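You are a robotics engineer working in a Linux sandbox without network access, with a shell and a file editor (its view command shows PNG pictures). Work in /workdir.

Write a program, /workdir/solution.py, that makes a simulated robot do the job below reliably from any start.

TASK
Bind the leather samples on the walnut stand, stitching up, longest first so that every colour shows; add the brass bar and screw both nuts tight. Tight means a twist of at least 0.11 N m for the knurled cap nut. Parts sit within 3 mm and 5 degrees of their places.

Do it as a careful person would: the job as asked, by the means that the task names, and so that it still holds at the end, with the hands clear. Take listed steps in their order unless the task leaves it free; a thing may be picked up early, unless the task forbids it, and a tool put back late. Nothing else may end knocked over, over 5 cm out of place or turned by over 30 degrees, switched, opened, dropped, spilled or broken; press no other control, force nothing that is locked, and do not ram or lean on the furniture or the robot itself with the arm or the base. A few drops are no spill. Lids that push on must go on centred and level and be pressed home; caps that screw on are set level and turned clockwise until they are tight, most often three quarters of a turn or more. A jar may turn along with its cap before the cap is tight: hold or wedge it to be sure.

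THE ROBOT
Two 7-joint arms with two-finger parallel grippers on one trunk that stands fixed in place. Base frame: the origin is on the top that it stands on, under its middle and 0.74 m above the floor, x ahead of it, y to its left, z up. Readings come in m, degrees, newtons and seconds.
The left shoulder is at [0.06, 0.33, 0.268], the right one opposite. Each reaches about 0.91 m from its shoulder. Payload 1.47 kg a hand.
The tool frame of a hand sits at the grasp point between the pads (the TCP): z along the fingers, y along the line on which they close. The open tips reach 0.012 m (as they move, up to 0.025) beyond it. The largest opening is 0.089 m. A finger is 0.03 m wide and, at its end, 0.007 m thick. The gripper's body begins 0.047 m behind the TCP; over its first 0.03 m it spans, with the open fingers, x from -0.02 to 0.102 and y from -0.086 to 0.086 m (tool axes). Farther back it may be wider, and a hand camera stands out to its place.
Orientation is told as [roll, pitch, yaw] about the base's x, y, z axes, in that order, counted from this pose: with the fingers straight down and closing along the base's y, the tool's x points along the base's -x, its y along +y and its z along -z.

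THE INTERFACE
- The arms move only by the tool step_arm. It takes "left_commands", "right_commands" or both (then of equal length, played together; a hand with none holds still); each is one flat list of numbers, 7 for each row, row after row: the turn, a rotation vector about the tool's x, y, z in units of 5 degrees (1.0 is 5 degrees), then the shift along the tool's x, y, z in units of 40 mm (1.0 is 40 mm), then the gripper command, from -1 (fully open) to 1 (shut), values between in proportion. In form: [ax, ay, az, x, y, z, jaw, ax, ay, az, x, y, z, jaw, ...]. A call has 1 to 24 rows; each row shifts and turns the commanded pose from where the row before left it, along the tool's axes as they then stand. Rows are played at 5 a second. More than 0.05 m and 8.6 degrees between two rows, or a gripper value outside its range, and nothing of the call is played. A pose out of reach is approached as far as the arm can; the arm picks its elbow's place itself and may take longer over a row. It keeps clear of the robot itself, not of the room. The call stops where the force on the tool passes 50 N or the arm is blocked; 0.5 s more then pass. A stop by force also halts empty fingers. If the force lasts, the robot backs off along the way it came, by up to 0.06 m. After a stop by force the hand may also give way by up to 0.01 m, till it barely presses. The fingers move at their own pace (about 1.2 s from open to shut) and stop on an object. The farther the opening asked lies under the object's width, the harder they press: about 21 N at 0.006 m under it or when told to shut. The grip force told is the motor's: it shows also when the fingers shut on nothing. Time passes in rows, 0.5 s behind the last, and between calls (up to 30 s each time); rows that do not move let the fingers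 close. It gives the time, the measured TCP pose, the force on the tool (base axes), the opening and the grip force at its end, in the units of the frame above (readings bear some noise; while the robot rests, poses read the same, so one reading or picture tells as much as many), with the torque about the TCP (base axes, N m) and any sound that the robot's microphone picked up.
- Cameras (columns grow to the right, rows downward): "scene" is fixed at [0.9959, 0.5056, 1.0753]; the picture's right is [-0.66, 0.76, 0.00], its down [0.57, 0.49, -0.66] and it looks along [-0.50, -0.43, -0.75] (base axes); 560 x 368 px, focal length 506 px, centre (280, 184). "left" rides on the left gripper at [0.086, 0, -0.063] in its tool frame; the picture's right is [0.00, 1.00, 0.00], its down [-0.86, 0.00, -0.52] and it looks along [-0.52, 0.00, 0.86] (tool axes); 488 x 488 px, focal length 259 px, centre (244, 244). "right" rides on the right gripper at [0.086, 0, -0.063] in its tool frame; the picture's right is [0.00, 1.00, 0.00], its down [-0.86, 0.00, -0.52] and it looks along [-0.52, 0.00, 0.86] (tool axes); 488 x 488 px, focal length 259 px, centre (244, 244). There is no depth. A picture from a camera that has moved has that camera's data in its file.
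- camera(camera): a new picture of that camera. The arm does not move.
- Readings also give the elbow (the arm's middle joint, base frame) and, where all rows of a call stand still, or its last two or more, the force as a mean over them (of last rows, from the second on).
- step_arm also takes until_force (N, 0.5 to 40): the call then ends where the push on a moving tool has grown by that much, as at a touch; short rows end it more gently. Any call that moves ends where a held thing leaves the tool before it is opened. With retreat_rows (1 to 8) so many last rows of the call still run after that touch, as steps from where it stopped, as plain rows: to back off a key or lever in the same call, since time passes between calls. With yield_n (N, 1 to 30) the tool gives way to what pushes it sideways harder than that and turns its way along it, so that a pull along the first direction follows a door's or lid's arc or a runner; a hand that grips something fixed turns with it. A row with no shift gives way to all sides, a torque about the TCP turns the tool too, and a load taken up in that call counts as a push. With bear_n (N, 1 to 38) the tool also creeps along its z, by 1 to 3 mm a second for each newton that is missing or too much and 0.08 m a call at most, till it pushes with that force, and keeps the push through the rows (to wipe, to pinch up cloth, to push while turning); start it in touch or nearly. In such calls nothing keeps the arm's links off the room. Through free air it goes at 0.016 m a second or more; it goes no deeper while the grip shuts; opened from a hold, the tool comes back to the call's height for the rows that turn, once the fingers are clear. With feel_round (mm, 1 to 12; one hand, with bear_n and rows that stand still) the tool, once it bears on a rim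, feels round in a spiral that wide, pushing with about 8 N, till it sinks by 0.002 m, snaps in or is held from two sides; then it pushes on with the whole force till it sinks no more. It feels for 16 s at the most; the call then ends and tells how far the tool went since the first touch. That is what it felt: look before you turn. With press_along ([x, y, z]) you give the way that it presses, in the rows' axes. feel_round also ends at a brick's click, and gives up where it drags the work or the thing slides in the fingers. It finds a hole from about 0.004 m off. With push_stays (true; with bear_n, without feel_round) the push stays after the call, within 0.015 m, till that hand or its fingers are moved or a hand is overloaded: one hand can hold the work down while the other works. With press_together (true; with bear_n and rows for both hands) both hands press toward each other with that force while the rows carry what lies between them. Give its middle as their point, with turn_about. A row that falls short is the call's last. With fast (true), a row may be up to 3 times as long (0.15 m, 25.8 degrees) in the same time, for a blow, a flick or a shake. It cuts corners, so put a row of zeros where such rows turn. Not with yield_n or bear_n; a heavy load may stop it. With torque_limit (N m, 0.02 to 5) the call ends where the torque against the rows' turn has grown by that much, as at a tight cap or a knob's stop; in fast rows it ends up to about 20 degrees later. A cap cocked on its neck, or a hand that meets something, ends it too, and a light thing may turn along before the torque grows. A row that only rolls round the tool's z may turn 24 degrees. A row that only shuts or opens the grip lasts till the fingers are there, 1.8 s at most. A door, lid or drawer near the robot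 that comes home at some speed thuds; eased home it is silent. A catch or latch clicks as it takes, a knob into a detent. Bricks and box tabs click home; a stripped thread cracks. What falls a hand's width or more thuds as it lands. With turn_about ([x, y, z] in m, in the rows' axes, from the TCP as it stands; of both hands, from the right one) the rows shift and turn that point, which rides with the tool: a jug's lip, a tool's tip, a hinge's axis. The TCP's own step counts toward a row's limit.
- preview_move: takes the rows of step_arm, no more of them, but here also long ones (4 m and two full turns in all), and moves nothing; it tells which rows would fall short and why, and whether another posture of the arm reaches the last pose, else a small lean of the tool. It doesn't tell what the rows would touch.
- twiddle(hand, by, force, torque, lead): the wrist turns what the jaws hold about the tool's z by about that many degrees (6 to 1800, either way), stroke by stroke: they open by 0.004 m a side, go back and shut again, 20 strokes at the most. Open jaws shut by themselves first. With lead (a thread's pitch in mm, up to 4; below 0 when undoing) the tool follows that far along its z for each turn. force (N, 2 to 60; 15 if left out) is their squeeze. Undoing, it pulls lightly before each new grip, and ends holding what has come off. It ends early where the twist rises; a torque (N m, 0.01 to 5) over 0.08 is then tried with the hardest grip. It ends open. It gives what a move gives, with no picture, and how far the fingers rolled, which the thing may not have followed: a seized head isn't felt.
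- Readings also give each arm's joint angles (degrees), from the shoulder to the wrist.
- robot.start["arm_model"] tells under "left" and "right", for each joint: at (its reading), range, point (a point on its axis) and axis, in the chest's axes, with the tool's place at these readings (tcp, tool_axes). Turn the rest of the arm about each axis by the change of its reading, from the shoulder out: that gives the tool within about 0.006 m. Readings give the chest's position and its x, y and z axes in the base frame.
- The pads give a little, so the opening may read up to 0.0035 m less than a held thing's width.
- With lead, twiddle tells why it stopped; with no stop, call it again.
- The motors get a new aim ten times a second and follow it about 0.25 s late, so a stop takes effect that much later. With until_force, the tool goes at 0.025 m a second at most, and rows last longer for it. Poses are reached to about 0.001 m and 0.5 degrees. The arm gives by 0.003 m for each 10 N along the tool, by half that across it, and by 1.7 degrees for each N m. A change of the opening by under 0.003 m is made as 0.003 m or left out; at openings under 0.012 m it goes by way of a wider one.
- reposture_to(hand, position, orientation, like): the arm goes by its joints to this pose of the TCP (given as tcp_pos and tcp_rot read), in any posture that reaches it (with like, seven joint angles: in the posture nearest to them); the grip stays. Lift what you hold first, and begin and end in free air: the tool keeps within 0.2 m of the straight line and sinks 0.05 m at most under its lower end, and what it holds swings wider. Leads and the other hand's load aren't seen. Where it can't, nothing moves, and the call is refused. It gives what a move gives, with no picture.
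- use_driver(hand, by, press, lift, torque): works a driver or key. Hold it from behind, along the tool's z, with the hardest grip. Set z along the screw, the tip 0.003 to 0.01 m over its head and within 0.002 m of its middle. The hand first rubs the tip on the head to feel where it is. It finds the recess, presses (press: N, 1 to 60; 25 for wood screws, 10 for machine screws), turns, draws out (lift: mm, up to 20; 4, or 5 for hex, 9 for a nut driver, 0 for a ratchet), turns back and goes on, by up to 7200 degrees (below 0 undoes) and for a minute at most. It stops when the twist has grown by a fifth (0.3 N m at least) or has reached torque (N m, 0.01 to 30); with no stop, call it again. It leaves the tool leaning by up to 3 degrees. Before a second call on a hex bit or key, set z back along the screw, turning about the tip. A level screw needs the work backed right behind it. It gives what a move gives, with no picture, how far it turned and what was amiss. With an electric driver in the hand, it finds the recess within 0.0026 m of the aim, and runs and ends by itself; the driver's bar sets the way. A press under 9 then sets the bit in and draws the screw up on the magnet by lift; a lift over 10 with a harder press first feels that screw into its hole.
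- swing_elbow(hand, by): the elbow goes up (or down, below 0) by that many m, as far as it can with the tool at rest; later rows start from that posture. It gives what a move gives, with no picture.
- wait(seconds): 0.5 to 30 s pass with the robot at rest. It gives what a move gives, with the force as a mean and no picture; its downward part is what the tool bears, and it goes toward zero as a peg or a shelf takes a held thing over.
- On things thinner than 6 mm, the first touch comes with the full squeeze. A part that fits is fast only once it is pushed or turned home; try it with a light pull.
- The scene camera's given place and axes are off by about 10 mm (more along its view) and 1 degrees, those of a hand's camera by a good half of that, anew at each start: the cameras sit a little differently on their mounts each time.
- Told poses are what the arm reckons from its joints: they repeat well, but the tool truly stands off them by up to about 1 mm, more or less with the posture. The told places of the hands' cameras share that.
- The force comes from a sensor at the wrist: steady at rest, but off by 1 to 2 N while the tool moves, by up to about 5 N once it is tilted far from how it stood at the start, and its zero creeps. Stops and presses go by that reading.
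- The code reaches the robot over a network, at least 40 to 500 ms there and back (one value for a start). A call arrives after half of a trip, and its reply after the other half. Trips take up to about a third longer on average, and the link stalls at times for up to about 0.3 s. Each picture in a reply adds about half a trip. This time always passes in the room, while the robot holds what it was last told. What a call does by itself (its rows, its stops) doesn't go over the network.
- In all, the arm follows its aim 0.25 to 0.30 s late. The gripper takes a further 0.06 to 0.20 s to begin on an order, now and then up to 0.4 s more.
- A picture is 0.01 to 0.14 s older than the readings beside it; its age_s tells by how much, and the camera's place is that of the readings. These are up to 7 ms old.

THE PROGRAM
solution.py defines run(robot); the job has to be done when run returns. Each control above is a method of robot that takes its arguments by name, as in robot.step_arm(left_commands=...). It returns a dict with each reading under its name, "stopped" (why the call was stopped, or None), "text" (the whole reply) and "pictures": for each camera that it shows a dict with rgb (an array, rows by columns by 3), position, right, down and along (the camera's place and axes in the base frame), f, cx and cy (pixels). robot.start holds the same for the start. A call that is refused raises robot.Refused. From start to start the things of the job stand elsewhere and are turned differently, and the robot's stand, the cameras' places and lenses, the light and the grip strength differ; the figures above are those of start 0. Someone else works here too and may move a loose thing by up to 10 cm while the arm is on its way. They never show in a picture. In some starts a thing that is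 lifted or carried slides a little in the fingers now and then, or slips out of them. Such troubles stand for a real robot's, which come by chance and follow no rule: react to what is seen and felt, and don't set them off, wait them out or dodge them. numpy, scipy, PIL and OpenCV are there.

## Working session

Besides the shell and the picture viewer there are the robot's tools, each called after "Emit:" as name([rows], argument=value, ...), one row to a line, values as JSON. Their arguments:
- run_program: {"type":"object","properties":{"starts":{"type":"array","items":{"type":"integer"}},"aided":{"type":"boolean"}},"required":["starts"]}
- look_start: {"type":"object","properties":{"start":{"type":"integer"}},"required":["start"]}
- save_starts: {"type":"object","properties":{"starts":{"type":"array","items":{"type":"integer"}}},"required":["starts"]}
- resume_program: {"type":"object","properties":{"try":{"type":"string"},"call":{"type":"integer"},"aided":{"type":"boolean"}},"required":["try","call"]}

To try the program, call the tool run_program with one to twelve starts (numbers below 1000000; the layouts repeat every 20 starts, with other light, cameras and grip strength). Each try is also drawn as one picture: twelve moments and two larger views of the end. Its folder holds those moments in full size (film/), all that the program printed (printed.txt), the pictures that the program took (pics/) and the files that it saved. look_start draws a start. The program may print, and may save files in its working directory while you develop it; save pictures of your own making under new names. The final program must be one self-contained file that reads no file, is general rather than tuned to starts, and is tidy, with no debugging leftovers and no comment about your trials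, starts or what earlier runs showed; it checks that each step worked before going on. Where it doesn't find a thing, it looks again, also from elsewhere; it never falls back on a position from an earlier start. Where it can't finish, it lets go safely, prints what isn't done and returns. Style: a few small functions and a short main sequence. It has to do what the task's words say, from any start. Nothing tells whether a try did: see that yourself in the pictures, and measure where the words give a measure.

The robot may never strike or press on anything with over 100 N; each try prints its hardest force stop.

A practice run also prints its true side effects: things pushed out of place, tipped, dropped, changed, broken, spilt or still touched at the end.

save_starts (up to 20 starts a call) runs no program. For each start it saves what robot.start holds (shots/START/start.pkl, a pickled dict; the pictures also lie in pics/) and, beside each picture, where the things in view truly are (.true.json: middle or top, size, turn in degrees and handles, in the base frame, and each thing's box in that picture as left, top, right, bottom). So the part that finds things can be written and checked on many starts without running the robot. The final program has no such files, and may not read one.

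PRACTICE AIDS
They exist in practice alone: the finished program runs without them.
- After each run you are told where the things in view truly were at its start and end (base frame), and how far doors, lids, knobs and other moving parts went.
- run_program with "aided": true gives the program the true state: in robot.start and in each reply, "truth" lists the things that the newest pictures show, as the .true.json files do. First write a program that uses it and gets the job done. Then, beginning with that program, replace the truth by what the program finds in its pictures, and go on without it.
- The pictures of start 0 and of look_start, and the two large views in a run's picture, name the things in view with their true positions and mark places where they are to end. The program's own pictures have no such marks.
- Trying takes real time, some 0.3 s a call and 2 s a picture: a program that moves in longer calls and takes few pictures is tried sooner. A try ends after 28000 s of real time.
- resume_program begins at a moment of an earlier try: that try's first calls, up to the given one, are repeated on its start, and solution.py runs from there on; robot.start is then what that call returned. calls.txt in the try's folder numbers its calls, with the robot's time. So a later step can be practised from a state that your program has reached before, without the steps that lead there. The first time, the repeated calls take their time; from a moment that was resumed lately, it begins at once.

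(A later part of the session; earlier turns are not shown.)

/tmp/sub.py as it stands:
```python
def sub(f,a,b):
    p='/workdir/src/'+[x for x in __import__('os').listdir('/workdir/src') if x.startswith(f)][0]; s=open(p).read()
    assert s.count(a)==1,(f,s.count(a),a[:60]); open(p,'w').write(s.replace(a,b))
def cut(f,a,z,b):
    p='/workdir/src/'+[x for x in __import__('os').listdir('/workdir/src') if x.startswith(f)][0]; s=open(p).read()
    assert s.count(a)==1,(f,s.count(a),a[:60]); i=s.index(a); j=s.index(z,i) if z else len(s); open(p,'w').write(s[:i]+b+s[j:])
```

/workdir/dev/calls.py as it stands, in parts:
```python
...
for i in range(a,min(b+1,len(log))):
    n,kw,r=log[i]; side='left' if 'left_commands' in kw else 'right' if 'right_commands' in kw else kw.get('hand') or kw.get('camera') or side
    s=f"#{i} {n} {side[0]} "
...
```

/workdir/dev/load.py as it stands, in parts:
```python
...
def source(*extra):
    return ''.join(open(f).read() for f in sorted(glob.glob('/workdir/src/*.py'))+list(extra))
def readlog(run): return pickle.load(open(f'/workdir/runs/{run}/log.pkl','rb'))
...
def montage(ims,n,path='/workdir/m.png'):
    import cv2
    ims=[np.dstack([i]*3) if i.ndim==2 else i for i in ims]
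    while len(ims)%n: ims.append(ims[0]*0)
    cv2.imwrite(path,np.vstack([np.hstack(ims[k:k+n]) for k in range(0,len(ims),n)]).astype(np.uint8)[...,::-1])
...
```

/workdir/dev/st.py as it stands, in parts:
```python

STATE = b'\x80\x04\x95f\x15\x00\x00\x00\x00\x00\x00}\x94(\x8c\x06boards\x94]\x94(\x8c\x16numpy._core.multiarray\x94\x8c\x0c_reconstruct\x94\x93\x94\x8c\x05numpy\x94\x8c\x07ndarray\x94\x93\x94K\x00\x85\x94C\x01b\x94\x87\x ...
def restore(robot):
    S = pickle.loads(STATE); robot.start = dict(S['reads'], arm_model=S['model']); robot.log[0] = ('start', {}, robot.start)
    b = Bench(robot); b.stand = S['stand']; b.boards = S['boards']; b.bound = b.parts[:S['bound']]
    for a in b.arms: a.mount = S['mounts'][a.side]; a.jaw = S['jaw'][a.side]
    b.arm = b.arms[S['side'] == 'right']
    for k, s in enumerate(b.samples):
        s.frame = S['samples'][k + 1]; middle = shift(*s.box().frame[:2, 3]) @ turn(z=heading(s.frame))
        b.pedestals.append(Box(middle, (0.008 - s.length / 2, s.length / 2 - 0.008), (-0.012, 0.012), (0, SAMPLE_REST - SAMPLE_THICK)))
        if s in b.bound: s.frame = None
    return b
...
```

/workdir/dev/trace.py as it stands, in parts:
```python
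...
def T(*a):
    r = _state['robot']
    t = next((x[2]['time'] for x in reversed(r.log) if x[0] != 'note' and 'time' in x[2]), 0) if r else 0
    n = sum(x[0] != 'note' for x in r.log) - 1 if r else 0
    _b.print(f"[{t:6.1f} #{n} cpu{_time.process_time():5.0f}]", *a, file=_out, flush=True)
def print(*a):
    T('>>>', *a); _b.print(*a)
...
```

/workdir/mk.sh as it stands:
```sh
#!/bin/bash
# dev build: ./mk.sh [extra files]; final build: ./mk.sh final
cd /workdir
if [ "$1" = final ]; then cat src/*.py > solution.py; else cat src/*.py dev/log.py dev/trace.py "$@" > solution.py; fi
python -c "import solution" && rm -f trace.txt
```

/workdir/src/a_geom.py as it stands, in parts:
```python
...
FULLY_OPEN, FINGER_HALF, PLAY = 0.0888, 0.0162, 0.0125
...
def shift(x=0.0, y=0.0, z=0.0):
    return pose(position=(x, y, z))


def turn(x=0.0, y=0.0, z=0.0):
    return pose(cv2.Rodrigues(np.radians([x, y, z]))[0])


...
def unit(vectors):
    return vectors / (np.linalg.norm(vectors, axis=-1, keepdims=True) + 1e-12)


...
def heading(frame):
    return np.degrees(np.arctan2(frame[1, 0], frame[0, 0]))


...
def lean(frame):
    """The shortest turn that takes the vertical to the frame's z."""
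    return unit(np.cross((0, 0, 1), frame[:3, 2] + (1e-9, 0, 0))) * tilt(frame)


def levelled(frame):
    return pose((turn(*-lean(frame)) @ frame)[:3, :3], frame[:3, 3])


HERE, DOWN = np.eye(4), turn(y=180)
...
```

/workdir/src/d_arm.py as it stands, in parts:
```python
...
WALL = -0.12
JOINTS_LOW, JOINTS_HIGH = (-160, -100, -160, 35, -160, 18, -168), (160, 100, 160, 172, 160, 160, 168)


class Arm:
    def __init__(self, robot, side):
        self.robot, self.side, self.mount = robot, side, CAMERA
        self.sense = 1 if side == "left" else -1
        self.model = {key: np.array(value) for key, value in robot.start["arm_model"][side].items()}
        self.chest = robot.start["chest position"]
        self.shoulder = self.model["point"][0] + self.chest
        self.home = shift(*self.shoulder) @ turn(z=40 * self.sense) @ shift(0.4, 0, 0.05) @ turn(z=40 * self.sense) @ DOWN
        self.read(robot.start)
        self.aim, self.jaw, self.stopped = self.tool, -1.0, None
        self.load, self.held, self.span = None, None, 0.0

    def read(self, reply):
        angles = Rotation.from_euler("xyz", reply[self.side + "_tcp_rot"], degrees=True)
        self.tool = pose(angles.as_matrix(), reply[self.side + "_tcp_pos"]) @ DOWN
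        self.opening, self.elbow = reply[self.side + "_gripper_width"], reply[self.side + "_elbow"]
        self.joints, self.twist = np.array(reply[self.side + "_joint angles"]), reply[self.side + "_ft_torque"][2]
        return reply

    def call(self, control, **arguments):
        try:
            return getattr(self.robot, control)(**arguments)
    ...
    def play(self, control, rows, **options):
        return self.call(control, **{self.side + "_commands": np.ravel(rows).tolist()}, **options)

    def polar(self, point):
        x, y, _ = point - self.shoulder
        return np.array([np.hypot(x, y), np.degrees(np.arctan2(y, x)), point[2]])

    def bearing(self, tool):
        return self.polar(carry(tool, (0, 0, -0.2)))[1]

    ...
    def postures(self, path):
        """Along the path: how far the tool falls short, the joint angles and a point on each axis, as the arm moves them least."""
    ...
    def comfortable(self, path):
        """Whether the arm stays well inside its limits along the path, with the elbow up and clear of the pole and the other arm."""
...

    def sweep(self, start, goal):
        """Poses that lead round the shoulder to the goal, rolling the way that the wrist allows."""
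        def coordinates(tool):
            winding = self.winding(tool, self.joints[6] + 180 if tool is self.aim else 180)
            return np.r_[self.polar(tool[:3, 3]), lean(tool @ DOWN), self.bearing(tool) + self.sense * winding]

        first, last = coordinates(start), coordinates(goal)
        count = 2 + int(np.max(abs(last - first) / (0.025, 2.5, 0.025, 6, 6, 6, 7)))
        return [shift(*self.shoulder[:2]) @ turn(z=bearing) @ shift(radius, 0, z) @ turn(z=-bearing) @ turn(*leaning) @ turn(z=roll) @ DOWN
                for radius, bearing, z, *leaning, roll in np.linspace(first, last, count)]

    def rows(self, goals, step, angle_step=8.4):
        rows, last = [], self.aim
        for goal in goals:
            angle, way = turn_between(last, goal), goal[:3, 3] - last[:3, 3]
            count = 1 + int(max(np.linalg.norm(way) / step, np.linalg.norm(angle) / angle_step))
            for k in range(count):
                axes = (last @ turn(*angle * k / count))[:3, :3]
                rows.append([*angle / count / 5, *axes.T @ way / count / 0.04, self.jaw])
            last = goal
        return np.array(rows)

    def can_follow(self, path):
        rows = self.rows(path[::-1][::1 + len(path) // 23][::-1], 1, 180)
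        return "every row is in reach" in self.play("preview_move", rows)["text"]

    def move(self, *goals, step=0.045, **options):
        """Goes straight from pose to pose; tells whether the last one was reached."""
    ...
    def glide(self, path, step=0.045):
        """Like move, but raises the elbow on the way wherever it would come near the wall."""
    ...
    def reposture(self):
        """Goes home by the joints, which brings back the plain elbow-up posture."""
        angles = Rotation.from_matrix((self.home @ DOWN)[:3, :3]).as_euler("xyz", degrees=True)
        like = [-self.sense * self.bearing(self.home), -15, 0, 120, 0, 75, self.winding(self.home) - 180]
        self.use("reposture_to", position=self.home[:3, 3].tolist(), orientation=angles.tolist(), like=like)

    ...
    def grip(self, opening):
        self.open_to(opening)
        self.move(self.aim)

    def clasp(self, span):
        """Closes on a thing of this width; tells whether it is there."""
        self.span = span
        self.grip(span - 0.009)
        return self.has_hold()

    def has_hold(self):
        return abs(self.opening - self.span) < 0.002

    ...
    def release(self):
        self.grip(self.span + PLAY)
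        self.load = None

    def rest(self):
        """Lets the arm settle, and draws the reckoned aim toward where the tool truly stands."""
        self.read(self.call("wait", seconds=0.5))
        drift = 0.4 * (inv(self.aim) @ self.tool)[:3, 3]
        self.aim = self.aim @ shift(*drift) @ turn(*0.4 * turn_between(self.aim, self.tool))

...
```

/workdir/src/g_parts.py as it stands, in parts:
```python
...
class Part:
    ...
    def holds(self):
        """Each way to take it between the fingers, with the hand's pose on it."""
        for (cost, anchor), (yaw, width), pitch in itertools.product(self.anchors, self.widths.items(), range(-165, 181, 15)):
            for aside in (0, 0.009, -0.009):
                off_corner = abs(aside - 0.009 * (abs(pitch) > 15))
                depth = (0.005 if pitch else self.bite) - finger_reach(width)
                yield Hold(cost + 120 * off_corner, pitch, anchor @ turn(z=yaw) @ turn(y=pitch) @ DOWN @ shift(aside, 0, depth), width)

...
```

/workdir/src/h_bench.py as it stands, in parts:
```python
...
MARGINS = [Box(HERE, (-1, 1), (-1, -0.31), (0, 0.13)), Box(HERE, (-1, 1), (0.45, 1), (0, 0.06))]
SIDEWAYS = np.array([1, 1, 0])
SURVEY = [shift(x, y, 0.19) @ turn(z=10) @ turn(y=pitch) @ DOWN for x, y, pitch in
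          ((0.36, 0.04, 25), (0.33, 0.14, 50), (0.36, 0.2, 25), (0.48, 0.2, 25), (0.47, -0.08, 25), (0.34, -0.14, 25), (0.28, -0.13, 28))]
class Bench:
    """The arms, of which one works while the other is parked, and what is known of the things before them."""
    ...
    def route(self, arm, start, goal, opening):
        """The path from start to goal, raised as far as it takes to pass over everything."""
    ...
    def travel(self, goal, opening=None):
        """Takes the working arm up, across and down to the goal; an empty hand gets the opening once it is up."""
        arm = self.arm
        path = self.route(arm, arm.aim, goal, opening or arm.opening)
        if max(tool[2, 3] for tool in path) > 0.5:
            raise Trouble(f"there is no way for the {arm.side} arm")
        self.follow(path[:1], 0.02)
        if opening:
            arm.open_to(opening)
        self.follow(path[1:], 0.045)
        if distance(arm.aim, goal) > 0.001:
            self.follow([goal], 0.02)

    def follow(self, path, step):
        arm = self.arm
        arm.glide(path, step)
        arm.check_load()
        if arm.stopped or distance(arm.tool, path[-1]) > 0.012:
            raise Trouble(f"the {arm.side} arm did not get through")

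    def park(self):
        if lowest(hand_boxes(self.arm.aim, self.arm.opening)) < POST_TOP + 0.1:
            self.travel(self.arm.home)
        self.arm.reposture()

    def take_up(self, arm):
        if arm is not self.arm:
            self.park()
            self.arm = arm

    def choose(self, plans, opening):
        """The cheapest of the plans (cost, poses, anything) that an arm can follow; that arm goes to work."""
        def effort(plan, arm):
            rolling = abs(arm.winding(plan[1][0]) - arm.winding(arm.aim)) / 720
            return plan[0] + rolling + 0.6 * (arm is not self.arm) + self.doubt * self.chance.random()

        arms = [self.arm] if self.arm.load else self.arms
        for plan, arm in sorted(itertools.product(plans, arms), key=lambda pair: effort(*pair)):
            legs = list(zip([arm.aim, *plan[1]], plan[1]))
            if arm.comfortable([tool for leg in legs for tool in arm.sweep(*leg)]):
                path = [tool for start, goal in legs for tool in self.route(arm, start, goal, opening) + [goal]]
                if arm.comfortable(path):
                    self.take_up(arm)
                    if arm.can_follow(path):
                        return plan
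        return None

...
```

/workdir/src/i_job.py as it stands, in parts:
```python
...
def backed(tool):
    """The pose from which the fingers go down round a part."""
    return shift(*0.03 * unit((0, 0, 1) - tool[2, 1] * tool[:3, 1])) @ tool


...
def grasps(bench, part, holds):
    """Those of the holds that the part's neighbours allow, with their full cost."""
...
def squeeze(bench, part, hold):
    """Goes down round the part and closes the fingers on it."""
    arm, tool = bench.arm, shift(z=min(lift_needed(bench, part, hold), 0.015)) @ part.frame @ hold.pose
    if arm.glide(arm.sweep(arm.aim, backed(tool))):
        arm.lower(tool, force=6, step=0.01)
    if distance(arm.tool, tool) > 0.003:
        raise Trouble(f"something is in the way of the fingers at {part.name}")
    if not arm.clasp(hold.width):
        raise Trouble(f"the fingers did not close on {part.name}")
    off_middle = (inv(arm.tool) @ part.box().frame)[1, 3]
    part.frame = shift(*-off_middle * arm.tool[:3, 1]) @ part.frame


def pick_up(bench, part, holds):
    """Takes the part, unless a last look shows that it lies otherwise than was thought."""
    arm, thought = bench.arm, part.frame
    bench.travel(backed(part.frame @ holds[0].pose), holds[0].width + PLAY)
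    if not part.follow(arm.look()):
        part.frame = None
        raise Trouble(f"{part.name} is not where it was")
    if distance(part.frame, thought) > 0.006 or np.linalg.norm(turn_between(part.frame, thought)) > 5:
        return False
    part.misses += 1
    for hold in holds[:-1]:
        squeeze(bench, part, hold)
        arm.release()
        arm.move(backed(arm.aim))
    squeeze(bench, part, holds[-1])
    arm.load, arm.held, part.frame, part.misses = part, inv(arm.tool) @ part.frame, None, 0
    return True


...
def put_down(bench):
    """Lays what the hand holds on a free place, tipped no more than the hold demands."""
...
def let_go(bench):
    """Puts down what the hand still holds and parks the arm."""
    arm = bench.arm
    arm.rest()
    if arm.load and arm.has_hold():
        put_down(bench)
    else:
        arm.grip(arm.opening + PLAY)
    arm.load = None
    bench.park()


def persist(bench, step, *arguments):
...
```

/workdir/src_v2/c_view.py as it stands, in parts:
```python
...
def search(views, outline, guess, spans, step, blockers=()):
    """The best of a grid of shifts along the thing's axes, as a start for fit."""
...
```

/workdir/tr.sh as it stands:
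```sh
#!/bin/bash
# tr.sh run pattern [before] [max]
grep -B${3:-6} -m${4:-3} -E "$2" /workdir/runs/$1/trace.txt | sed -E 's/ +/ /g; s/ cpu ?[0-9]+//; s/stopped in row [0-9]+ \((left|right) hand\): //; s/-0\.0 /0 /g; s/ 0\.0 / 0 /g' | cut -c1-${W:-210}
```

View /workdir/start0/pics/000_scene.png

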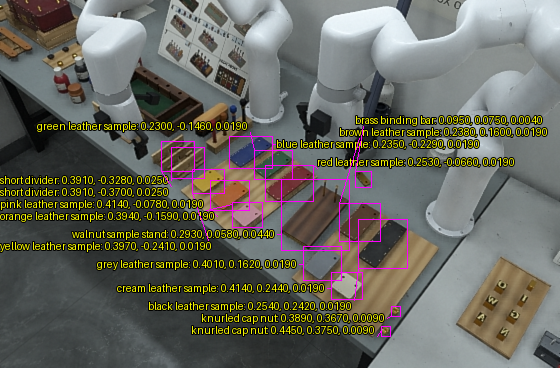

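```bash
cd /workdir; cp -r src src_v3; cat > /tmp/e1.py <<'EOF'
exec(open('/tmp/sub.py').read())
sub('d_','''JOINTS_LOW, JOINTS_HIGH = (-160, -100, -160, 35, -160, 18, -168), (160, 100, 160, 172, 160, 160, 168)

''','''JOINTS_LOW, JOINTS_HIGH = (-160, -100, -160, 35, -160, 18, -168), (160, 100, 160, 172, 160, 160, 168)
SIDEWAYS = np.array([1, 1, 0])


def from_foot(tool):
    """The level way to the tool from the nearer of the arms' feet."""
    return (tool[:3, 3] - (0.06, np.copysign(0.33, tool[1, 3]), 0)) * SIDEWAYS


def stood_off(tool):
    """The nearest point before an arm's foot at which the hand has room to turn."""
    away = from_foot(tool)
    return tool[:3, 3] + max(0, 0.21 - np.linalg.norm(away)) * unit(unit(away) + (1, 0, 0))


def thinned(path, count):
    """So many poses of the path, chosen to keep its corners."""
    path = np.array(path)
    while len(path) > count:
        one, two = (np.linalg.norm((path[k:] - path[:-k]) * (0.1, 0.1, 0.1, 1), axis=(1, 2)) for k in (1, 2))
        path = np.delete(path, 1 + np.argmin(one[1:] + one[:-1] - 0.99 * two), 0)
    return path

''')
sub('h_','SIDEWAYS = np.array([1, 1, 0])\n','')
cut('d_','    def sweep(self','    def rows(','''    def sweep(self, start, goal):
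        """Poses that lead round the shoulder to the goal, rolling the way that the wrist allows and not near a foot."""
        def stops(tool):
            winding = self.winding(tool, self.joints[6] + 180 if tool is self.aim else 180)
            roll = self.bearing(tool) + self.sense * winding
            return [np.r_[self.polar(point), lean(tool @ DOWN), roll] for point in (tool[:3, 3], stood_off(tool))]

        corners = stops(start) + stops(goal)[::-1]
        steps = [step for first, last in zip(corners, corners[1:]) for step in
                 np.linspace(first, last, 1 + int(np.ceil(np.max(abs(last - first) / (0.025, 2.5, 0.025, 6, 6, 6, 7)))))[:-1]]
        return [shift(*self.shoulder[:2]) @ turn(z=bearing) @ shift(radius, 0, z) @ turn(z=-bearing) @ turn(*leaning) @ turn(z=roll) @ DOWN
                for radius, bearing, z, *leaning, roll in steps + corners[-1:]]

''')
sub('d_','''        rows = self.rows(path[::-1][::1 + len(path) // 23][::-1], 1, 180)
''','''        rows = self.rows(thinned(path, 24), 1, 180)
''')
cut('h_','''                path = [tool for start, goal in legs''','''        return None''','''                path = [tool for start, goal in legs for tool in self.route(arm, start, goal, opening) + leeway(goal)]
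                if arm.comfortable(path):
                    self.take_up(arm)
                    if arm.can_follow(path):
                        return plan
''')
sub('d_','''def thinned(''','''def leeway(tool):
    """The pose and, near an arm's foot, the closer ones that must be in reach too if it is to be safe."""
    away = from_foot(tool)
    closer = [shift(*-0.008 * unit(away)) @ shift(z=z) @ tool for z in (0, 0.035)]
    return [tool] + closer * int(np.linalg.norm(away) < 0.2)


def thinned(''')
sub('i_','''    if arm.glide(arm.sweep(arm.aim, backed(tool))):
''','''    if arm.move(backed(tool)):
''')
sub('i_','''    for hold in holds[:-1]:
        squeeze(bench, part, hold)
        arm.release()
        arm.move(backed(arm.aim))
''','''    for hold, following in zip(holds, holds[1:]):
        squeeze(bench, part, hold)
        arm.release()
        bench.travel(backed(part.frame @ following.pose))
''')
sub('i_','''    arm.rest()
    if arm.load and arm.has_hold():
        put_down(bench)
    else:
        arm.grip(arm.opening + PLAY)
    arm.load = None
    bench.park()
''','''    arm.rest()
    if not (arm.load and arm.has_hold()):
        arm.load = None
        arm.grip(arm.opening + PLAY)
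    arm.move(arm.aim @ shift(z=-0.02), step=0.01)
    if arm.load:
        put_down(bench)
    bench.park()
''')
EOF
python /tmp/e1.py; sed -n 1,60p dev/load.py; cat dev/log.py; head -3 runs/022_start14/calls.txt
```

```text
import pickle, sys, glob
sys.path.insert(0,'/workdir')
def source(*extra):
    return ''.join(open(f).read() for f in sorted(glob.glob('/workdir/src/*.py'))+list(extra))
def readlog(run): return pickle.load(open(f'/workdir/runs/{run}/log.pkl','rb'))
import numpy as np
class FakeRobot:
    def __init__(s,start): s.start=start
def replay(run, G):
    """arms, list of (tag, view, truth)"""
    log=readlog(run); robot=FakeRobot(log[0][2]); arms={s:G['Arm'](robot,s) for s in ('left','right')}; out=[]
    for i,(n,kw,rep) in enumerate(log):
        if n=='note':
            if kw['tag']=='mount': out[-1][1].arm.mount=rep[0]
            continue
        if 'left_tcp_pos' in rep and n!='preview_move':
            for a in arms.values(): a.read(rep)
        if n=='camera' and kw['camera']!='scene':
            side=kw['camera']; v=G['View'](rep['pictures'][side],arms[side]); v.index=i
            tag=log[i+1][1]['tag'] if i+1<len(log) and log[i+1][0]=='note' else None
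            v.rgb=rep['pictures'][side]['rgb']
            out.append((tag,v,rep.get('truth')))
    return arms,out
def montage(ims,n,path='/workdir/m.png'):
    import cv2
    ims=[np.dstack([i]*3) if i.ndim==2 else i for i in ims]
    while len(ims)%n: ims.append(ims[0]*0)
    cv2.imwrite(path,np.vstack([np.hstack(ims[k:k+n]) for k in range(0,len(ims),n)]).astype(np.uint8)[...,::-1])
RUNS=['016_start0','016_start8','016_start9','016_start14','017_start20','017_start28','017_start34','017_start39']
import pickle, time
class Logger:
    def __init__(s,robot): s._r=robot; s.start=robot.start; s.Refused=robot.Refused; s.log=[('start',{},robot.start)]
    def __getattr__(s,name):
        def call(**kw):
            rep=getattr(s._r,name)(**kw); s.log.append((name,kw,rep)); 
            if 'truth' in rep and rep['truth']: s.truth=rep['truth']
            return rep
        return call
    def note(s,tag,*data): s.log.append(('note',{'tag':tag},data))
    def save(s): pickle.dump(s.log,open('log.pkl','wb'))
def mm(v): return np.round(np.array(v)*1e3,2)
def show(T):
    R=T[:3,:3]; e=np.degrees([np.arctan2(R[2,1],R[2,2]),-np.arcsin(np.clip(R[2,0],-1,1)),np.arctan2(R[1,0],R[0,0])])
    return "[%.1f %.1f %.1f | %.1f %.1f %.1f]"%(*T[:3,3]*1e3,*e)
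def true_things(rep):
    T={}
    for t in rep['truth']: T.setdefault(t['name'],[]).append(t)
    return T
1 2.7 s reposture_to
2 5.3 s reposture_to
3 5.4 s preview_move
```

```bash
cd /workdir; cat > /tmp/e2.py <<'EOF'
exec(open('/tmp/sub.py').read())
sub('h_','''        self.follow(path[1:], 0.045)
''','''        self.follow(path, 0.045)
''')
EOF
python /tmp/e2.py; cat > dev/x5.py <<'EOF'
def experiment(robot):
    b = Bench(robot)
    for arm in b.arms[::-1]: arm.reposture()
    nut = b.parts[-1]; res = []
    for xy in ((0.162,0.309),(0.164,0.325),(0.183,0.37),(0.115,0.224),(0.1,0.239),(0.095,0.175),(0.019,0.188),(0.017,0.256)):
        nut.frame = shift(*xy, 0.0005)
        b.boards = []
        holds = [h for h in nut.holds() if abs(h.pitch) <= 60 and h.cost < 0.01 and round(heading(levelled(nut.frame @ h.pose @ DOWN))) % 30 == 0]
        free = list(grasps(b, nut, holds))
        for h in free:
            tool = nut.frame @ h.pose
            for arm in b.arms:
                path = b.route(arm, arm.aim, tool, 0.03)
                ok = True; worst = None
                sh = max(s for s, j, p in arm.postures(path + [tool]))
                comfy = arm.comfortable(path + leeway(tool))
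                s, j, p = list(arm.postures(path + [tool]))[-1]
                if sh > 0.003 or j[3] < 15 or max(t[2,3] for t in path) > 0.5: continue
                txt = arm.play("preview_move", arm.rows(thinned(path + leeway(tool), 24), 1, 180))["text"]
                res.append((xy, arm.side, h, tool, comfy, j, p, txt))
        T(xy, len(holds), len(free), len(res))
    pickle.dump([(a, s, tuple(h), t, c, j, p, x) for a, s, h, t, c, j, p, x in res], open('map.pkl', 'wb'))
EOF
./mk.sh dev/x5.py
```

```text
(no output)
```

Emit:
run_program(starts=[14])

```text
start 14: the program ran to its end; ended at 78 s after 281 calls; force stops 0; side effects: none; picture: runs/030_start14/film.png
truly, at the start (base frame, m): walnut sample stand middle [0.36, 0.049, 0.044], turned -91.0 degrees; black leather sample middle [0.228, 0.245, 0.019], turned 90.0 degrees; red leather sample middle [0.248, -0.074, 0.019], turned 88.0 degrees; blue leather sample middle [0.236, -0.238, 0.019], turned 88.0 degrees; brown leather sample middle [0.211, 0.163, 0.019], turned 90.0 degrees; green leather sample middle [0.228, -0.155, 0.019], turned 88.0 degrees; orange leather sample middle [0.392, -0.161, 0.019], turned 88.0 degrees; grey leather sample middle [0.375, 0.163, 0.019], turned 90.0 degrees; yellow leather sample middle [0.399, -0.244, 0.019], turned 88.0 degrees; pink leather sample middle [0.409, -0.08, 0.019], turned 88.0 degrees; cream leather sample middle [0.388, 0.245, 0.019], turned 90.0 degrees; knurled cap nut middle [0.47, 0.245, 0.007], turned -143.0 degrees; knurled cap nut middle [0.017, 0.256, 0.007], turned 98.0 degrees; short divider middle [0.391, -0.328, 0.025], turned -180.0 degrees; short divider middle [0.391, -0.37, 0.025], turned -180.0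 degrees; red dauber middle [0.281, -0.33, 0.058], turned 90.0 degrees
truly, at the end (base frame, m): walnut sample stand middle [0.36, 0.049, 0.044], turned -91.0 degrees; black leather sample middle [0.228, 0.245, 0.019], turned 90.0 degrees; red leather sample middle [0.248, -0.074, 0.019], turned 88.0 degrees; blue leather sample middle [0.236, -0.238, 0.019], turned 88.0 degrees; brown leather sample middle [0.211, 0.163, 0.019], turned 90.0 degrees; green leather sample middle [0.228, -0.155, 0.019], turned 88.0 degrees; orange leather sample middle [0.392, -0.161, 0.019], turned 88.0 degrees; grey leather sample middle [0.375, 0.163, 0.019], turned 90.0 degrees; yellow leather sample middle [0.399, -0.244, 0.019], turned 88.0 degrees; pink leather sample middle [0.409, -0.08, 0.019], turned 88.0 degrees; cream leather sample middle [0.388, 0.245, 0.019], turned 90.0 degrees; brass binding bar middle [0.22, 0.38, 0.008], turned 33.0 degrees; knurled cap nut middle [0.47, 0.245, 0.007], turned -143.0 degrees; knurled cap nut middle [0.017, 0.256, 0.007], turned 98.0 degrees; long divider middle [0.416, -0.62, 0.025], turned 90.0 degrees; letter a type middle [0.287, 0.523, 0.02], turned 90.0 degrees
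```

```bash
cd /workdir; cat runs/030_start14/trace.txt | cut -c1-150 | tail -12; cat > /tmp/m1.py <<'EOF'
import sys; sys.path.insert(0,'/workdir')
from dev.load import *
exec(source('/workdir/dev/log.py'))
import re
res=pickle.load(open(f'/workdir/runs/{sys.argv[1]}/map.pkl','rb'))
last=None
for xy,side,h,tool,comfy,j,p,txt in sorted(res,key=lambda r:(r[0],r[1],r[2][1])):
    if (xy,side,h[1])!=last: print(f'\n{xy} {side} p{h[1]}:',end=' '); last=(xy,side,h[1])
    yaw=round(heading(levelled(tool@DOWN)))
    ok='every row is in reach' in txt
    m=re.search(r'row (\d+): ([^;]*); short by ([\d.]+)',txt)
    print(f"{yaw}{'' if comfy else '~'}:{'OK' if ok else (m.group(1)+('B' if 'body' in m.group(2) else 'L')+str(round(float(m.group(3))*1000)) if m else txt[-80:])}",end=' ')
EOF
python /tmp/m1.py 030_start14
```

```text
[   5.1 #28 cpu    3] (0.162, 0.309) 108 17 26
[   5.1 #53 cpu    6] (0.164, 0.325) 108 17 51
[   5.1 #110 cpu   14] (0.183, 0.37) 108 47 108
[   5.1 #150 cpu   18] (0.115, 0.224) 108 21 148
[   5.1 #165 cpu   20] (0.1, 0.239) 108 8 163
[   5.1 #255 cpu   30] (0.095, 0.175) 108 46 253
[   5.1 #281 cpu   34] (0.019, 0.188) 108 14 279
[   5.1 #281 cpu   34] (0.017, 0.256) 108 1 279
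[   5.1 #281 cpu   34] end

(0.019, 0.188) left p-15: 90~:OK 120~:OK 150~:23L8 180~:21L23 
(0.019, 0.188) left p0: 90~:21L23 180~:21L29 
(0.019, 0.188) left p15: -90~:23B7 -60~:OK 
(0.019, 0.188) left p30: -60~:OK 
(0.019, 0.188) left p45: 0~:21B10 -30~:OK 
(0.019, 0.188) left p60: 0~:21B11 -30:OK 
(0.019, 0.188) right p-15: 90~:18L18 120~:OK 150~:OK 180~:21L32 
(0.019, 0.188) right p0: 90~:24L16 180~:21L6 
(0.019, 0.188) right p15: -90~:23B4 -60~:OK 
(0.019, 0.188) right p30: -60~:OK 
(0.019, 0.188) right p45: 0~:21B5 -30~:OK 
(0.019, 0.188) right p60: 0~:21B11 -30:OK 
(0.095, 0.175) left p-15: 0~:21L7 30~:23B8 60~:OK 90~:OK 120~:OK 150~:OK 180~:23B7 -150~:21L17 
(0.095, 0.175) left p0: 0~:21L8 30~:21L7 60~:21L8 90~:21L8 120~:21L7 150~:21L8 180~:21L7 -150~:21L7 -120~:21L18 -90~:21B50 -60~:21B14 -30~:21L7 
(0.095, 0.175) left p15: 0~:23B7 30~:21L18 180~:22L37 -150~:23B8 -120~:OK -90~:OK -60~:OK -30~:OK 
(0.095, 0.175) left p30: 0~:OK 30~:21B3 180~:23B8 -150~:OK -120~:OK -90~:OK -60~:OK -30~:OK 
(0.095, 0.175) left p45: 0~:OK 30~:22B31 -60~:OK -30~:OK 
(0.095, 0.175) left p60: 0:OK 30~:21B9 -60:OK -30:OK 
(0.095, 0.175) right p-15: 0~:23B5 30~:OK 60:OK 90~:OK 120~:OK 150~:OK 180~:24L6 -150~:21L25 -30~:20L37 
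(0.095, 0.175) right p0: 0~:21L17 30~:21L17 60~:21L18 90~:21L19 120~:21L18 150~:21L19 180~:21L18 -150~:21L18 -120~:21L18 -90~:21L18 -60~:21L19 -30~:21L17 
(0.095, 0.175) right p15: 0~:24L12 30~:21L25 150~:20L37 180~:23B4 -150~:OK -120:OK -90~:OK -60~:OK -30~:OK 
(0.095, 0.175) right p30: 0~:OK 30~:21L8 180~:23B4 -150~:OK -120~:OK -90~:OK -60~:OK -30:OK 
(0.095, 0.175) right p45: 0:OK 30~:22B34 -60~:OK -30:OK 
(0.095, 0.175) right p60: 0:OK 30~:21B11 -60~:OK -30:OK 
(0.1, 0.239) left p-15: 90~:22L7 
(0.1, 0.239) left p45: -120~:21B17 -90~:OK -60~:OK -30~:21B11 
(0.1, 0.239) left p60: 0~:21B26 -60:OK -30~:21B5 
(0.1, 0.239) right p-15: 90~:21L17 
(0.1, 0.239) right p45: -90~:OK -60~:OK -30:21B12 
(0.1, 0.239) right p60: 0:21B28 -60~:OK -30:21B5 
(0.115, 0.224) left p-15: 30~:21L28 60~:22L9 90~:OK 120~:OK 150~:23B3 180~:21B8 
(0.115, 0.224) left p15: 0~:21B8 -120~:21L11 
(0.115, 0.224) left p30: 0~:21B11 -150~:21B26 -120~:21B5 -30~:24B32 
(0.115, 0.224) left p45: 0~:21B7 -120~:23B7 -90~:OK -60~:OK -30~:OK 
(0.115, 0.224) left p60: 0~:21B4 30~:21B22 -60:OK -30:OK 
(0.115, 0.224) right p-15: 30~:21L47 60~:24B26 90~:OK 120~:24L18 150~:21L7 180~:21L21 
(0.115, 0.224) right p15: 0~:21L21 -120~:24B23 
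(0.115, 0.224) right p30: 0~:21B11 -150~:21B29 -120~:24B35 -30~:24B29 
(0.115, 0.224) right p45: 0:21B8 -90~:OK -60~:OK -30:OK 
(0.115, 0.224) right p60: 0:21B4 -60~:OK -30:OK 
(0.162, 0.309) left p-15: 120~:21B22 150~:22B10 180~:22B9 -150~:21B18 -120~:21B35 
(0.162, 0.309) left p30: 60~:21B37 
(0.162, 0.309) left p45: 0~:OK 30~:21B17 60~:21B32 -60~:21B19 -30~:OK 
(0.162, 0.309) left p60: 0~:OK 30~:21B10 60~:21B30 -90~:21B32 -60~:21B12 -30~:OK 
(0.162, 0.309) right p-15: 120~:21L23 150~:23B8 180~:23L8 -150~:21B21 
(0.162, 0.309) right p45: -60~:21B21 -30:OK 
(0.162, 0.309) right p60: -90~:21B34 -60~:21B15 -30:OK 
(0.164, 0.325) left p-15: 120~:21B28 150~:22B10 180~:22B7 -150~:21B9 -120~:21B31 
(0.164, 0.325) left p30: 60~:21B34 -60~:21B32 
(0.164, 0.325) left p45: 0~:OK 30~:21B8 60~:21B31 -60~:21B27 -30~:22B19 
(0.164, 0.325) left p60: 0~:OK 30~:23B7 60~:21B25 -60~:21B22 -30~:24B35 
(0.164, 0.325) right p-15: 120~:21L30 150~:21L11 180~:23B8 
(0.164, 0.325) right p30: -60~:21B34 
(0.164, 0.325) right p45: -60~:21B29 -30:21B3 
(0.164, 0.325) right p60: -60~:21B25 -30:24B34 
(0.183, 0.37) left p-15: 120~:17B15 150~:19B5 180~:OK -150~:OK -120~:OK -90~:21B9 -60~:20B4 
(0.183, 0.37) left p0: 90~:16L15 120~:16L16 150~:16L17 180~:19L17 -150~:21L37 -120~:21L35 -90~:21L37 -60~:21L36 -30~:21L45 
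(0.183, 0.37) left p15: 60~:OK 90~:17B8 120~:15B4 -60~:21B14 -30~:22L31 
(0.183, 0.37) left p30: 0:23B7 30~:19B3 60~:20B31 90~:17B10 120~:16B15 -90~:21B37 -60~:21B15 -30~:22B35 
(0.183, 0.37) left p45: 0~:OK 30~:OK 60~:OK 90~:17B6 120~:16B13 -90~:21B36 -60:21B10 
(0.183, 0.37) left p60: 0~:OK 30~:OK 60~:OK 90~:17B4 120~:16B5 -90~:21B42 -60:21B8 -30~:OK 
(0.183, 0.37) right p-15: 90~:21L62 120~:21L30 
(0.183, 0.37) right p15: -90~:21L45 -60~:21L17 
(0.183, 0.37) right p30: -90~:21B41 -60~:21B16 -30~:21B5 
(0.183, 0.37) right p45: -90~:21B41 -60~:21B15 -30~:24B35 
(0.183, 0.37) right p60: -90~:21B45 -60~:21B12 -30~:24B34 
```

```bash
cd /workdir; cat > /tmp/m2.py <<'EOF'
import sys; sys.path.insert(0,'/workdir')
from dev.load import *
exec(source('/workdir/dev/log.py'))
res=pickle.load(open(f'/workdir/runs/{sys.argv[1]}/map.pkl','rb'))
for xy,side,h,tool,comfy,j,p,txt in sorted(res,key=lambda r:(r[0],r[1],r[2][1])):
    if 'every row is in reach' in txt and xy[0]>0.098:
        links = np.vstack([np.linspace(p[k], p[k + 1], 8) for k in (1, 3, 5)])
        other=np.array([0.06,0.33 if side=='right' else -0.33,0])
        print(xy,side[0],'p',h[1],'y',round(heading(levelled(tool@DOWN))),'C' if comfy else '~',np.round(j).astype(int),'el',np.round(p[3],2),'wr',np.round(p[5],2),'mast %.2f other %.3f'%(np.hypot(*links[:, :2].T).min(),np.hypot(*(links-other)[:, :2].T).min()))
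EOF
python /tmp/m2.py 030_start14 | sed -E 's/ +/ /g'
```

```text
(0.1, 0.239) l p 45 y -90 ~ [ 3 -75 99 158 53 95 120] el [-0.23 0.29 0.33] wr [0.03 0.08 0.23] mast 0.09 other 0.414
(0.1, 0.239) l p 45 y -60 ~ [ 8 0 54 163 2 62 -179] el [0.08 0.28 0.56] wr [0.17 0.13 0.26] mast 0.21 other 0.470
(0.1, 0.239) l p 60 y -60 C [ 7 28 50 149 -17 76 -160] el [0.22 0.27 0.51] wr [0.22 0.09 0.21] mast 0.21 other 0.445
(0.1, 0.239) r p 45 y -90 ~ [ 73 30 12 117 178 11 -187] el [ 0.11 -0.15 0.5 ] wr [0.11 0.11 0.26] mast 0.11 other 0.209
(0.1, 0.239) r p 45 y -60 ~ [ 24 57 67 123 68 -15 -130] el [ 0.28 -0.18 0.41] wr [0.12 0.08 0.24] mast 0.15 other 0.213
(0.1, 0.239) r p 60 y -60 ~ [ 26 48 52 121 116 17 -177] el [ 0.26 -0.19 0.44] wr [0.19 0.07 0.21] mast 0.20 other 0.242
(0.115, 0.224) l p -15 y 90 ~ [ 37 -52 62 183 49 60 -48] el [-0.14 0.42 0.47] wr [0.06 0.2 0.28] mast 0.21 other 0.513
(0.115, 0.224) l p -15 y 120 ~ [ 25 -50 60 181 51 62 -30] el [-0.15 0.38 0.48] wr [0.08 0.2 0.28] mast 0.22 other 0.522
(0.115, 0.224) l p 45 y -90 ~ [ -3 -76 100 155 52 93 118] el [-0.22 0.26 0.33] wr [0.05 0.07 0.23] mast 0.08 other 0.397
(0.115, 0.224) l p 45 y -60 ~ [ 7 5 52 159 -3 63 -176] el [0.11 0.28 0.56] wr [0.18 0.12 0.26] mast 0.21 other 0.462
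(0.115, 0.224) l p 45 y -30 ~ [ 1 2 43 161 10 62 -174] el [0.11 0.29 0.56] wr [0.23 0.17 0.26] mast 0.27 other 0.520
(0.115, 0.224) l p 60 y -60 C [ 8 31 48 145 -18 78 -160] el [0.23 0.27 0.5 ] wr [0.23 0.07 0.21] mast 0.21 other 0.437
(0.115, 0.224) l p 60 y -30 C [ -3 25 41 149 -4 72 -163] el [0.22 0.3 0.52] wr [0.29 0.15 0.21] mast 0.28 other 0.515
(0.115, 0.224) r p -15 y 90 ~ [ 65 28 18 123 -21 16 189] el [ 0.12 -0.16 0.5 ] wr [0.13 0.08 0.25] mast 0.13 other 0.160
(0.115, 0.224) r p 45 y -90 ~ [ 68 28 15 120 175 12 -186] el [ 0.12 -0.16 0.5 ] wr [0.12 0.1 0.26] mast 0.12 other 0.227
(0.115, 0.224) r p 45 y -60 ~ [ 20 56 68 125 70 -13 -133] el [ 0.28 -0.2 0.42] wr [0.14 0.07 0.24] mast 0.16 other 0.233
(0.115, 0.224) r p 45 y -30 C [ 27 46 48 117 28 28 -111] el [ 0.25 -0.19 0.45] wr [0.22 0.08 0.22] mast 0.23 other 0.224
(0.115, 0.224) r p 60 y -60 ~ [ 22 47 53 123 112 18 -175] el [ 0.26 -0.2 0.44] wr [0.2 0.06 0.21] mast 0.21 other 0.262
(0.115, 0.224) r p 60 y -30 C [ 21 54 50 114 40 35 -129] el [ 0.29 -0.2 0.41] wr [0.26 0.07 0.19] mast 0.27 other 0.252
(0.162, 0.309) l p 45 y 0 ~ [ -16 1 20 162 3 62 -178] el [0.12 0.33 0.56] wr [0.29 0.31 0.26] mast 0.34 other 0.659
(0.162, 0.309) l p 45 y -30 ~ [-53 0 75 163 -6 62 177] el [0.11 0.31 0.56] wr [0.27 0.24 0.26] mast 0.33 other 0.609
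(0.162, 0.309) l p 60 y 0 ~ [ -19 19 21 149 -3 73 -173] el [0.2 0.36 0.53] wr [0.35 0.32 0.21] mast 0.34 other 0.660
(0.162, 0.309) l p 60 y -30 ~ [-19 23 39 149 -18 76 191] el [0.22 0.35 0.52] wr [0.33 0.23 0.21] mast 0.34 other 0.611
(0.162, 0.309) r p 45 y -30 C [ 36 58 43 92 16 38 -101] el [ 0.26 -0.14 0.39] wr [0.27 0.16 0.21] mast 0.26 other 0.215
(0.162, 0.309) r p 60 y -30 C [ 30 65 46 89 28 44 -116] el [ 0.28 -0.16 0.36] wr [0.31 0.14 0.18] mast 0.30 other 0.244
(0.164, 0.325) l p 45 y 0 ~ [ -17 1 18 162 1 62 -179] el [0.12 0.33 0.56] wr [0.29 0.33 0.26] mast 0.34 other 0.660
(0.164, 0.325) l p 60 y 0 ~ [ -20 19 19 149 -5 73 -174] el [0.2 0.36 0.53] wr [0.35 0.33 0.21] mast 0.34 other 0.660
(0.183, 0.37) l p -15 y 180 ~ [-32 -36 32 182 22 47 -26] el [-0.04 0.23 0.53] wr [0.19 0.34 0.28] mast 0.24 other 0.573
(0.183, 0.37) l p -15 y -150 ~ [-40 -35 29 182 27 48 -8] el [-0.02 0.23 0.53] wr [0.19 0.36 0.28] mast 0.23 other 0.564
(0.183, 0.37) l p -15 y -120 ~ [-45 -38 27 184 33 50 9] el [-0.02 0.21 0.53] wr [0.17 0.37 0.28] mast 0.21 other 0.546
(0.183, 0.37) l p 15 y 60 ~ [ -29 -36 -1 185 10 45 -157] el [-0.06 0.27 0.53] wr [0.16 0.39 0.28] mast 0.26 other 0.596
(0.183, 0.37) l p 45 y 0 ~ [-47 5 38 158 -10 64 180] el [0.13 0.36 0.56] wr [0.31 0.37 0.26] mast 0.34 other 0.660
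(0.183, 0.37) l p 45 y 30 ~ [ -28 4 4 157 4 63 -178] el [0.13 0.36 0.56] wr [0.29 0.44 0.26] mast 0.34 other 0.660
(0.183, 0.37) l p 45 y 60 ~ [ -35 2 -6 161 15 62 -174] el [0.11 0.37 0.56] wr [0.24 0.49 0.26] mast 0.34 other 0.660
(0.183, 0.37) l p 60 y 0 ~ [-28 21 20 145 -12 76 184] el [0.2 0.39 0.52] wr [0.37 0.38 0.21] mast 0.34 other 0.660
(0.183, 0.37) l p 60 y 30 ~ [ -31 20 5 144 3 75 -177] el [0.19 0.4 0.52] wr [0.34 0.47 0.21] mast 0.34 other 0.660
(0.183, 0.37) l p 60 y 60 ~ [ -38 18 -6 148 16 73 -178] el [0.17 0.42 0.53] wr [0.27 0.53 0.21] mast 0.34 other 0.660
(0.183, 0.37) l p 60 y -30 ~ [-30 23 39 149 -28 78 188] el [0.21 0.38 0.52] wr [0.35 0.28 0.21] mast 0.34 other 0.660
```

```bash
cd /workdir; cat dev/calls.py | head -20; W=170 ./tr.sh 029_start41 'put_down' 12 1; python - <<'EOF'
import sys; sys.path.insert(0,'/workdir')
from dev.load import *
log=readlog('029_start41'); calls=[x for x in log if x[0]!='note']
print(log[0][2]['arm_model']['left']['range'])
for i in range(398,411):
    n,kw,r=calls[i]
    if n in('camera',): continue
    print(i,n,len(kw.get('right_commands',[]))//7,r.get('stopped'),np.round(r.get('right_tcp_pos',0),4),r.get('right_joint angles'),r.get('left_joint angles') if i==400 else '', r['text'][:230].replace('\n',' ') if n=='preview_move' or 'reach' in r['text'] else '')
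log=readlog('030_start14'); print([x for x in log if x[0]!='note'][2][2]['left_joint angles'])
EOF
```

```text
import sys; sys.path.insert(0,'/workdir')
from dev.load import *
from scipy.spatial.transform import Rotation
side='left'; run,a,b=sys.argv[1],int(sys.argv[2]),int(sys.argv[3]); log=[x for x in readlog(run) if x[0]!='note']
for i in range(a,min(b+1,len(log))):
    n,kw,r=log[i]; side='left' if 'left_commands' in kw else 'right' if 'right_commands' in kw else kw.get('hand') or kw.get('camera') or side
    s=f"#{i} {n} {side[0]} "
    if n in('step_arm','preview_move'):
        R=np.array(kw[side+'_commands']).reshape(-1,7); s+=f"{len(R)}rows jaw{R[-1,6]:.2f} {kw.get('until_force','')} "
    if n=='reposture_to': s+=str(np.round(np.array(kw['position'])*1e3,1))
    if side+'_tcp_pos' in r and n!='preview_move':
        s+=f"-> {np.round(np.array(r[side+'_tcp_pos'])*1e3,1)} {r[side+'_tcp_rot']} w{r[side+'_gripper_width']*1e3:.1f} F{r[side+'_contact_force']}"
        if len(sys.argv)>4: s+=f" J{np.round(r[side+'_joint angles']).astype(int)}"
    if r.get('stopped'): s+=' STOP '+r['stopped'][-70:]
    print(s)
[ 622.6 #394] picture 49 right [216.7 239.4 49.4 | 179.7 -40.1 179.8]
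[ 622.6 #395] choose 31 -> right 2.13 [244.6 343.8 48.9 | 180.0 -40.0 150.0]
[ 628.7 #400] picture 50 right [244.7 343.8 49.6 | 179.8 -40.3 150.4]
[ 628.7 #400] look_round -> [2]
[ 628.7 #400] fit_nut -> ([162.0 309.0 8.8 | 0 0 0.0], 0.440)
[ 628.7 #400] locate -> None the first nut @[162.0 309.0 8.5 | 0 0 0.0]
[ 628.7 #400] choose 0 -> right NONE
[ 628.7 #401] choose 89 -> right 1.58 [168.9 305.1 36.1 | 180.0 -45.0 150.0]
[ 637.4 #406] picture 51 right [168.6 305.5 66.7 | 179.9 -44.9 149.9]
[ 637.4 #406] fit_nut -> ([162.1 309.3 9.2 | 0 0 0.0], 0.420)
[ 637.4 #406] fit_nut -> ([162.0 309.3 8.5 | 0 0 0.0], 0.350)
[ 643.0 #409] pick_up -> True the first nut
[ 643.0 #409] put_down .
[[-175.0, 175.0], [-116.0, 118.0], [-175.0, 175.0], [-3.0, 181.0], [-175.0, 175.0], [-95.0, 178.0], [-175.0, 175.0]]
398 step_arm 1 None [0.2447 0.3439 0.0494] [41.2, 64.9, 39.1, 67.2, 6.7, 54.0, -94.1]  
399 wait 0 None [0.2447 0.3438 0.0496] [41.2, 64.9, 39.1, 67.2, 6.7, 54.0, -94.1]  
401 preview_move 5 None 0 None  every row is in reach
402 step_arm 1 None [0.2447 0.3432 0.0581] [40.9, 64.0, 39.4, 67.6, 6.8, 54.5, -93.6]  
403 step_arm 3 None [0.1684 0.305  0.0719] [32.7, 54.2, 47.0, 93.2, 13.0, 40.6, -96.0]  
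404 step_arm 1 None [0.1686 0.3056 0.0666] [32.9, 54.9, 46.7, 93.1, 12.8, 40.2, -96.3]  
405 wait 0 None [0.1686 0.3055 0.0667] [32.9, 54.8, 46.8, 93.1, 12.8, 40.2, -96.3]  
407 step_arm 2 None [0.1685 0.3052 0.0676] [32.8, 54.7, 46.8, 93.1, 12.8, 40.3, -96.2]  
408 step_arm 3 None [0.1685 0.3054 0.0381] [34.5, 57.6, 44.8, 92.3, 13.6, 38.5, -98.6]  
409 step_arm 1 None [0.1686 0.3055 0.038 ] [34.5, 57.6, 44.8, 92.3, 13.6, 38.4, -98.6]  
410 preview_move 18 None 0 None  right hand would fall short: row 1 (row 1: the arm would meet the robot's body; short by 0.026 m and 0.0 degrees; another posture of the arm reaches the last pose)
[-37.6, -15.5, -2.1, 118.2, -0.6, 77.2, -139.5]
```

```bash
cd /workdir; python - <<'EOF'
import sys; sys.path.insert(0,'/workdir')
from dev.load import *
log=readlog('029_start41'); calls=[x for x in log if x[0]!='note']
for i in (401,409,418): print(calls[i][2]['text'][:900].replace('\n',' | '),'\n')
import cv2
a=cv2.imread('runs/029_start41/film/11_692s.png')[...,::-1]; b=calls[406][2]['pictures']['right']['rgb']
print(a.shape)
montage([cv2.resize(a,(int(a.shape[1]*488/a.shape[0]),488))[:,-700:],cv2.copyMakeBorder(b,0,0,0,212,0)],2)
EOF
```

```text
every row is in reach 

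time: 643.0 | left_tcp_pos: [0.3665, 0.5867, 0.3179] | left_tcp_rot: [-0.1, 0.1, 79.9] | left_contact_force: [0.0, 0.1, 0.0] | left_mean force: [-0.05, -0.19, -0.05] | left_ft_torque: [0.0, -0.02, 0.0] | left_gripper_width: 0.0888 | left_finger_force: 0.0 | left_joint angles: [-35.2, -15.4, -4.2, 118.1, -0.9, 77.4, -139.2] | left_elbow: [0.035, 0.3169, 0.564] | right_tcp_pos: [0.1686, 0.3055, 0.038] | right_tcp_rot: [0.0, 44.9, -30.1] | right_contact_force: [0.4, 0.9, -0.3] | right_mean force: [0.45, 1.02, -0.31] | right_ft_torque: [-0.11, 0.09, 0.12] | right_gripper_width: 0.0171 | right_finger_force: 19.4 | right_joint angles: [34.5, 57.6, 44.8, 92.3, 13.6, 38.4, -98.6] | right_elbow: [0.2602, -0.148, 0.3941] | right joints allow a turn about the tool's z of: [0.0, -30.0] | chest position: [-0.0001, -0.0001, 0.268] | chest axes: [[1.0, 0.0, 0.0], [0.0, 1.0, 0.0], [0.0, 0.0, 1.0]] 

time: 650.1 | left_tcp_pos: [0.3665, 0.5867, 0.3179] | left_tcp_rot: [-0.1, 0.1, 79.9] | left_contact_force: [0.0, -0.1, 0.2] | left_ft_torque: [0.03, -0.02, 0.01] | left_gripper_width: 0.0888 | left_finger_force: 0.1 | left_joint angles: [-35.2, -15.4, -4.2, 118.1, -0.9, 77.4, -139.2] | left_elbow: [0.035, 0.3169, 0.564] | right_tcp_pos: [0.1686, 0.3054, 0.038] | right_tcp_rot: [0.0, 44.9, -30.1] | right_contact_force: [0.5, 1.0, -0.3] | right_ft_torque: [-0.11, 0.09, 0.11] | right_gripper_width: 0.0171 | right_finger_force: 19.6 | right_joint angles: [34.5, 57.6, 44.8, 92.3, 13.6, 38.4, -98.6] | right_elbow: [0.2602, -0.148, 0.3941] | right hand out of reach, approached as far as the arm can: row 1 (row 1: the arm would meet the robot's body; short by 0.01 m and 0.0 degrees) | right joints allow a turn about the tool's z of: [0.0, -30.0] | chest position: [-0.0001, -0.0001, 0.268] | chest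 axes: [[1.0, 0.0, 0.0], [0.0, 1.0, 0 

(400, 640, 3)
```

View /workdir/m.png

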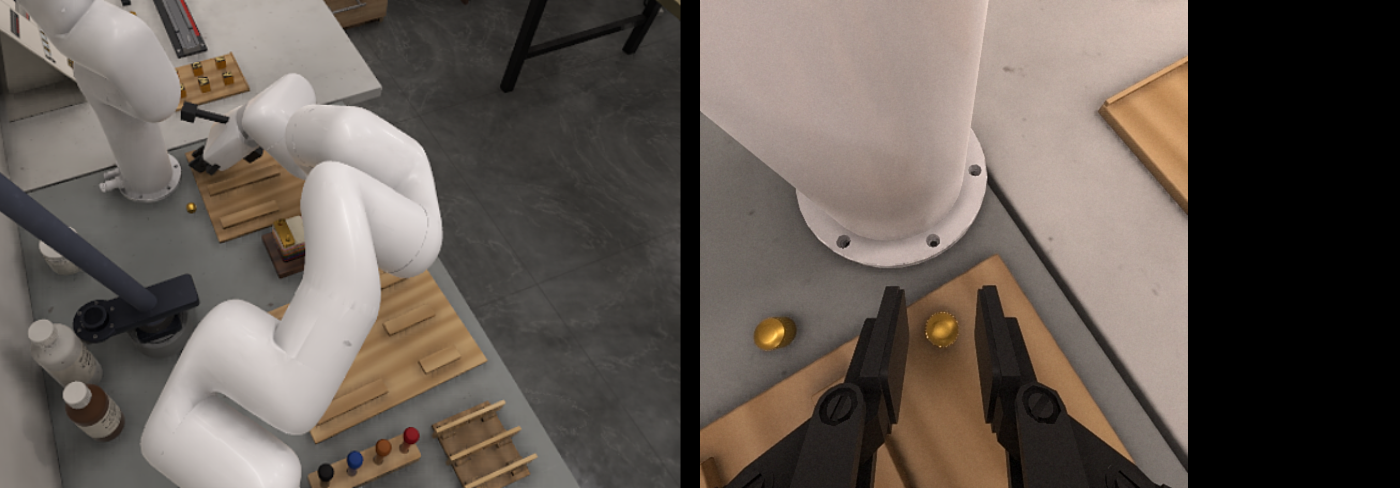

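```bash
cd /workdir; python dev/state.py 029_start41 408; cat > dev/x6.py <<'EOF'
def experiment(robot):
    b = restore(robot); arm = b.arm
    def tests(tag):
        for name, goal in (('up10', shift(z=0.01) @ arm.aim), ('up20', shift(z=0.02) @ arm.aim), ('up35', shift(z=0.035) @ arm.aim), ('up60', shift(z=0.06) @ arm.aim), ('back', arm.aim @ shift(z=-0.02)), ('out', shift(0.02) @ arm.aim),
                           ('in8', shift(-0.008) @ arm.aim), ('in16', shift(-0.016) @ arm.aim), ('in30', shift(-0.03) @ arm.aim), ('left10', shift(y=0.01) @ arm.aim), ('right10', shift(y=-0.01) @ arm.aim), ('down', shift(z=-0.005) @ arm.aim)):
            T(tag, name, arm.play('preview_move', arm.rows([goal], 1, 180))['text'].split('(')[-1][:90])
    tests('open')
    arm.clasp(0.017); tests('holding')
    arm.release(); tests('released')
    arm.move(arm.aim @ shift(z=-0.02)); arm.grip(0.017); tests('narrow, empty, 2 cm back')
EOF
./mk.sh dev/st.py dev/x6.py
```

```text
11 right {'left': -1.0, 'right': 0.3355855855855856}
```

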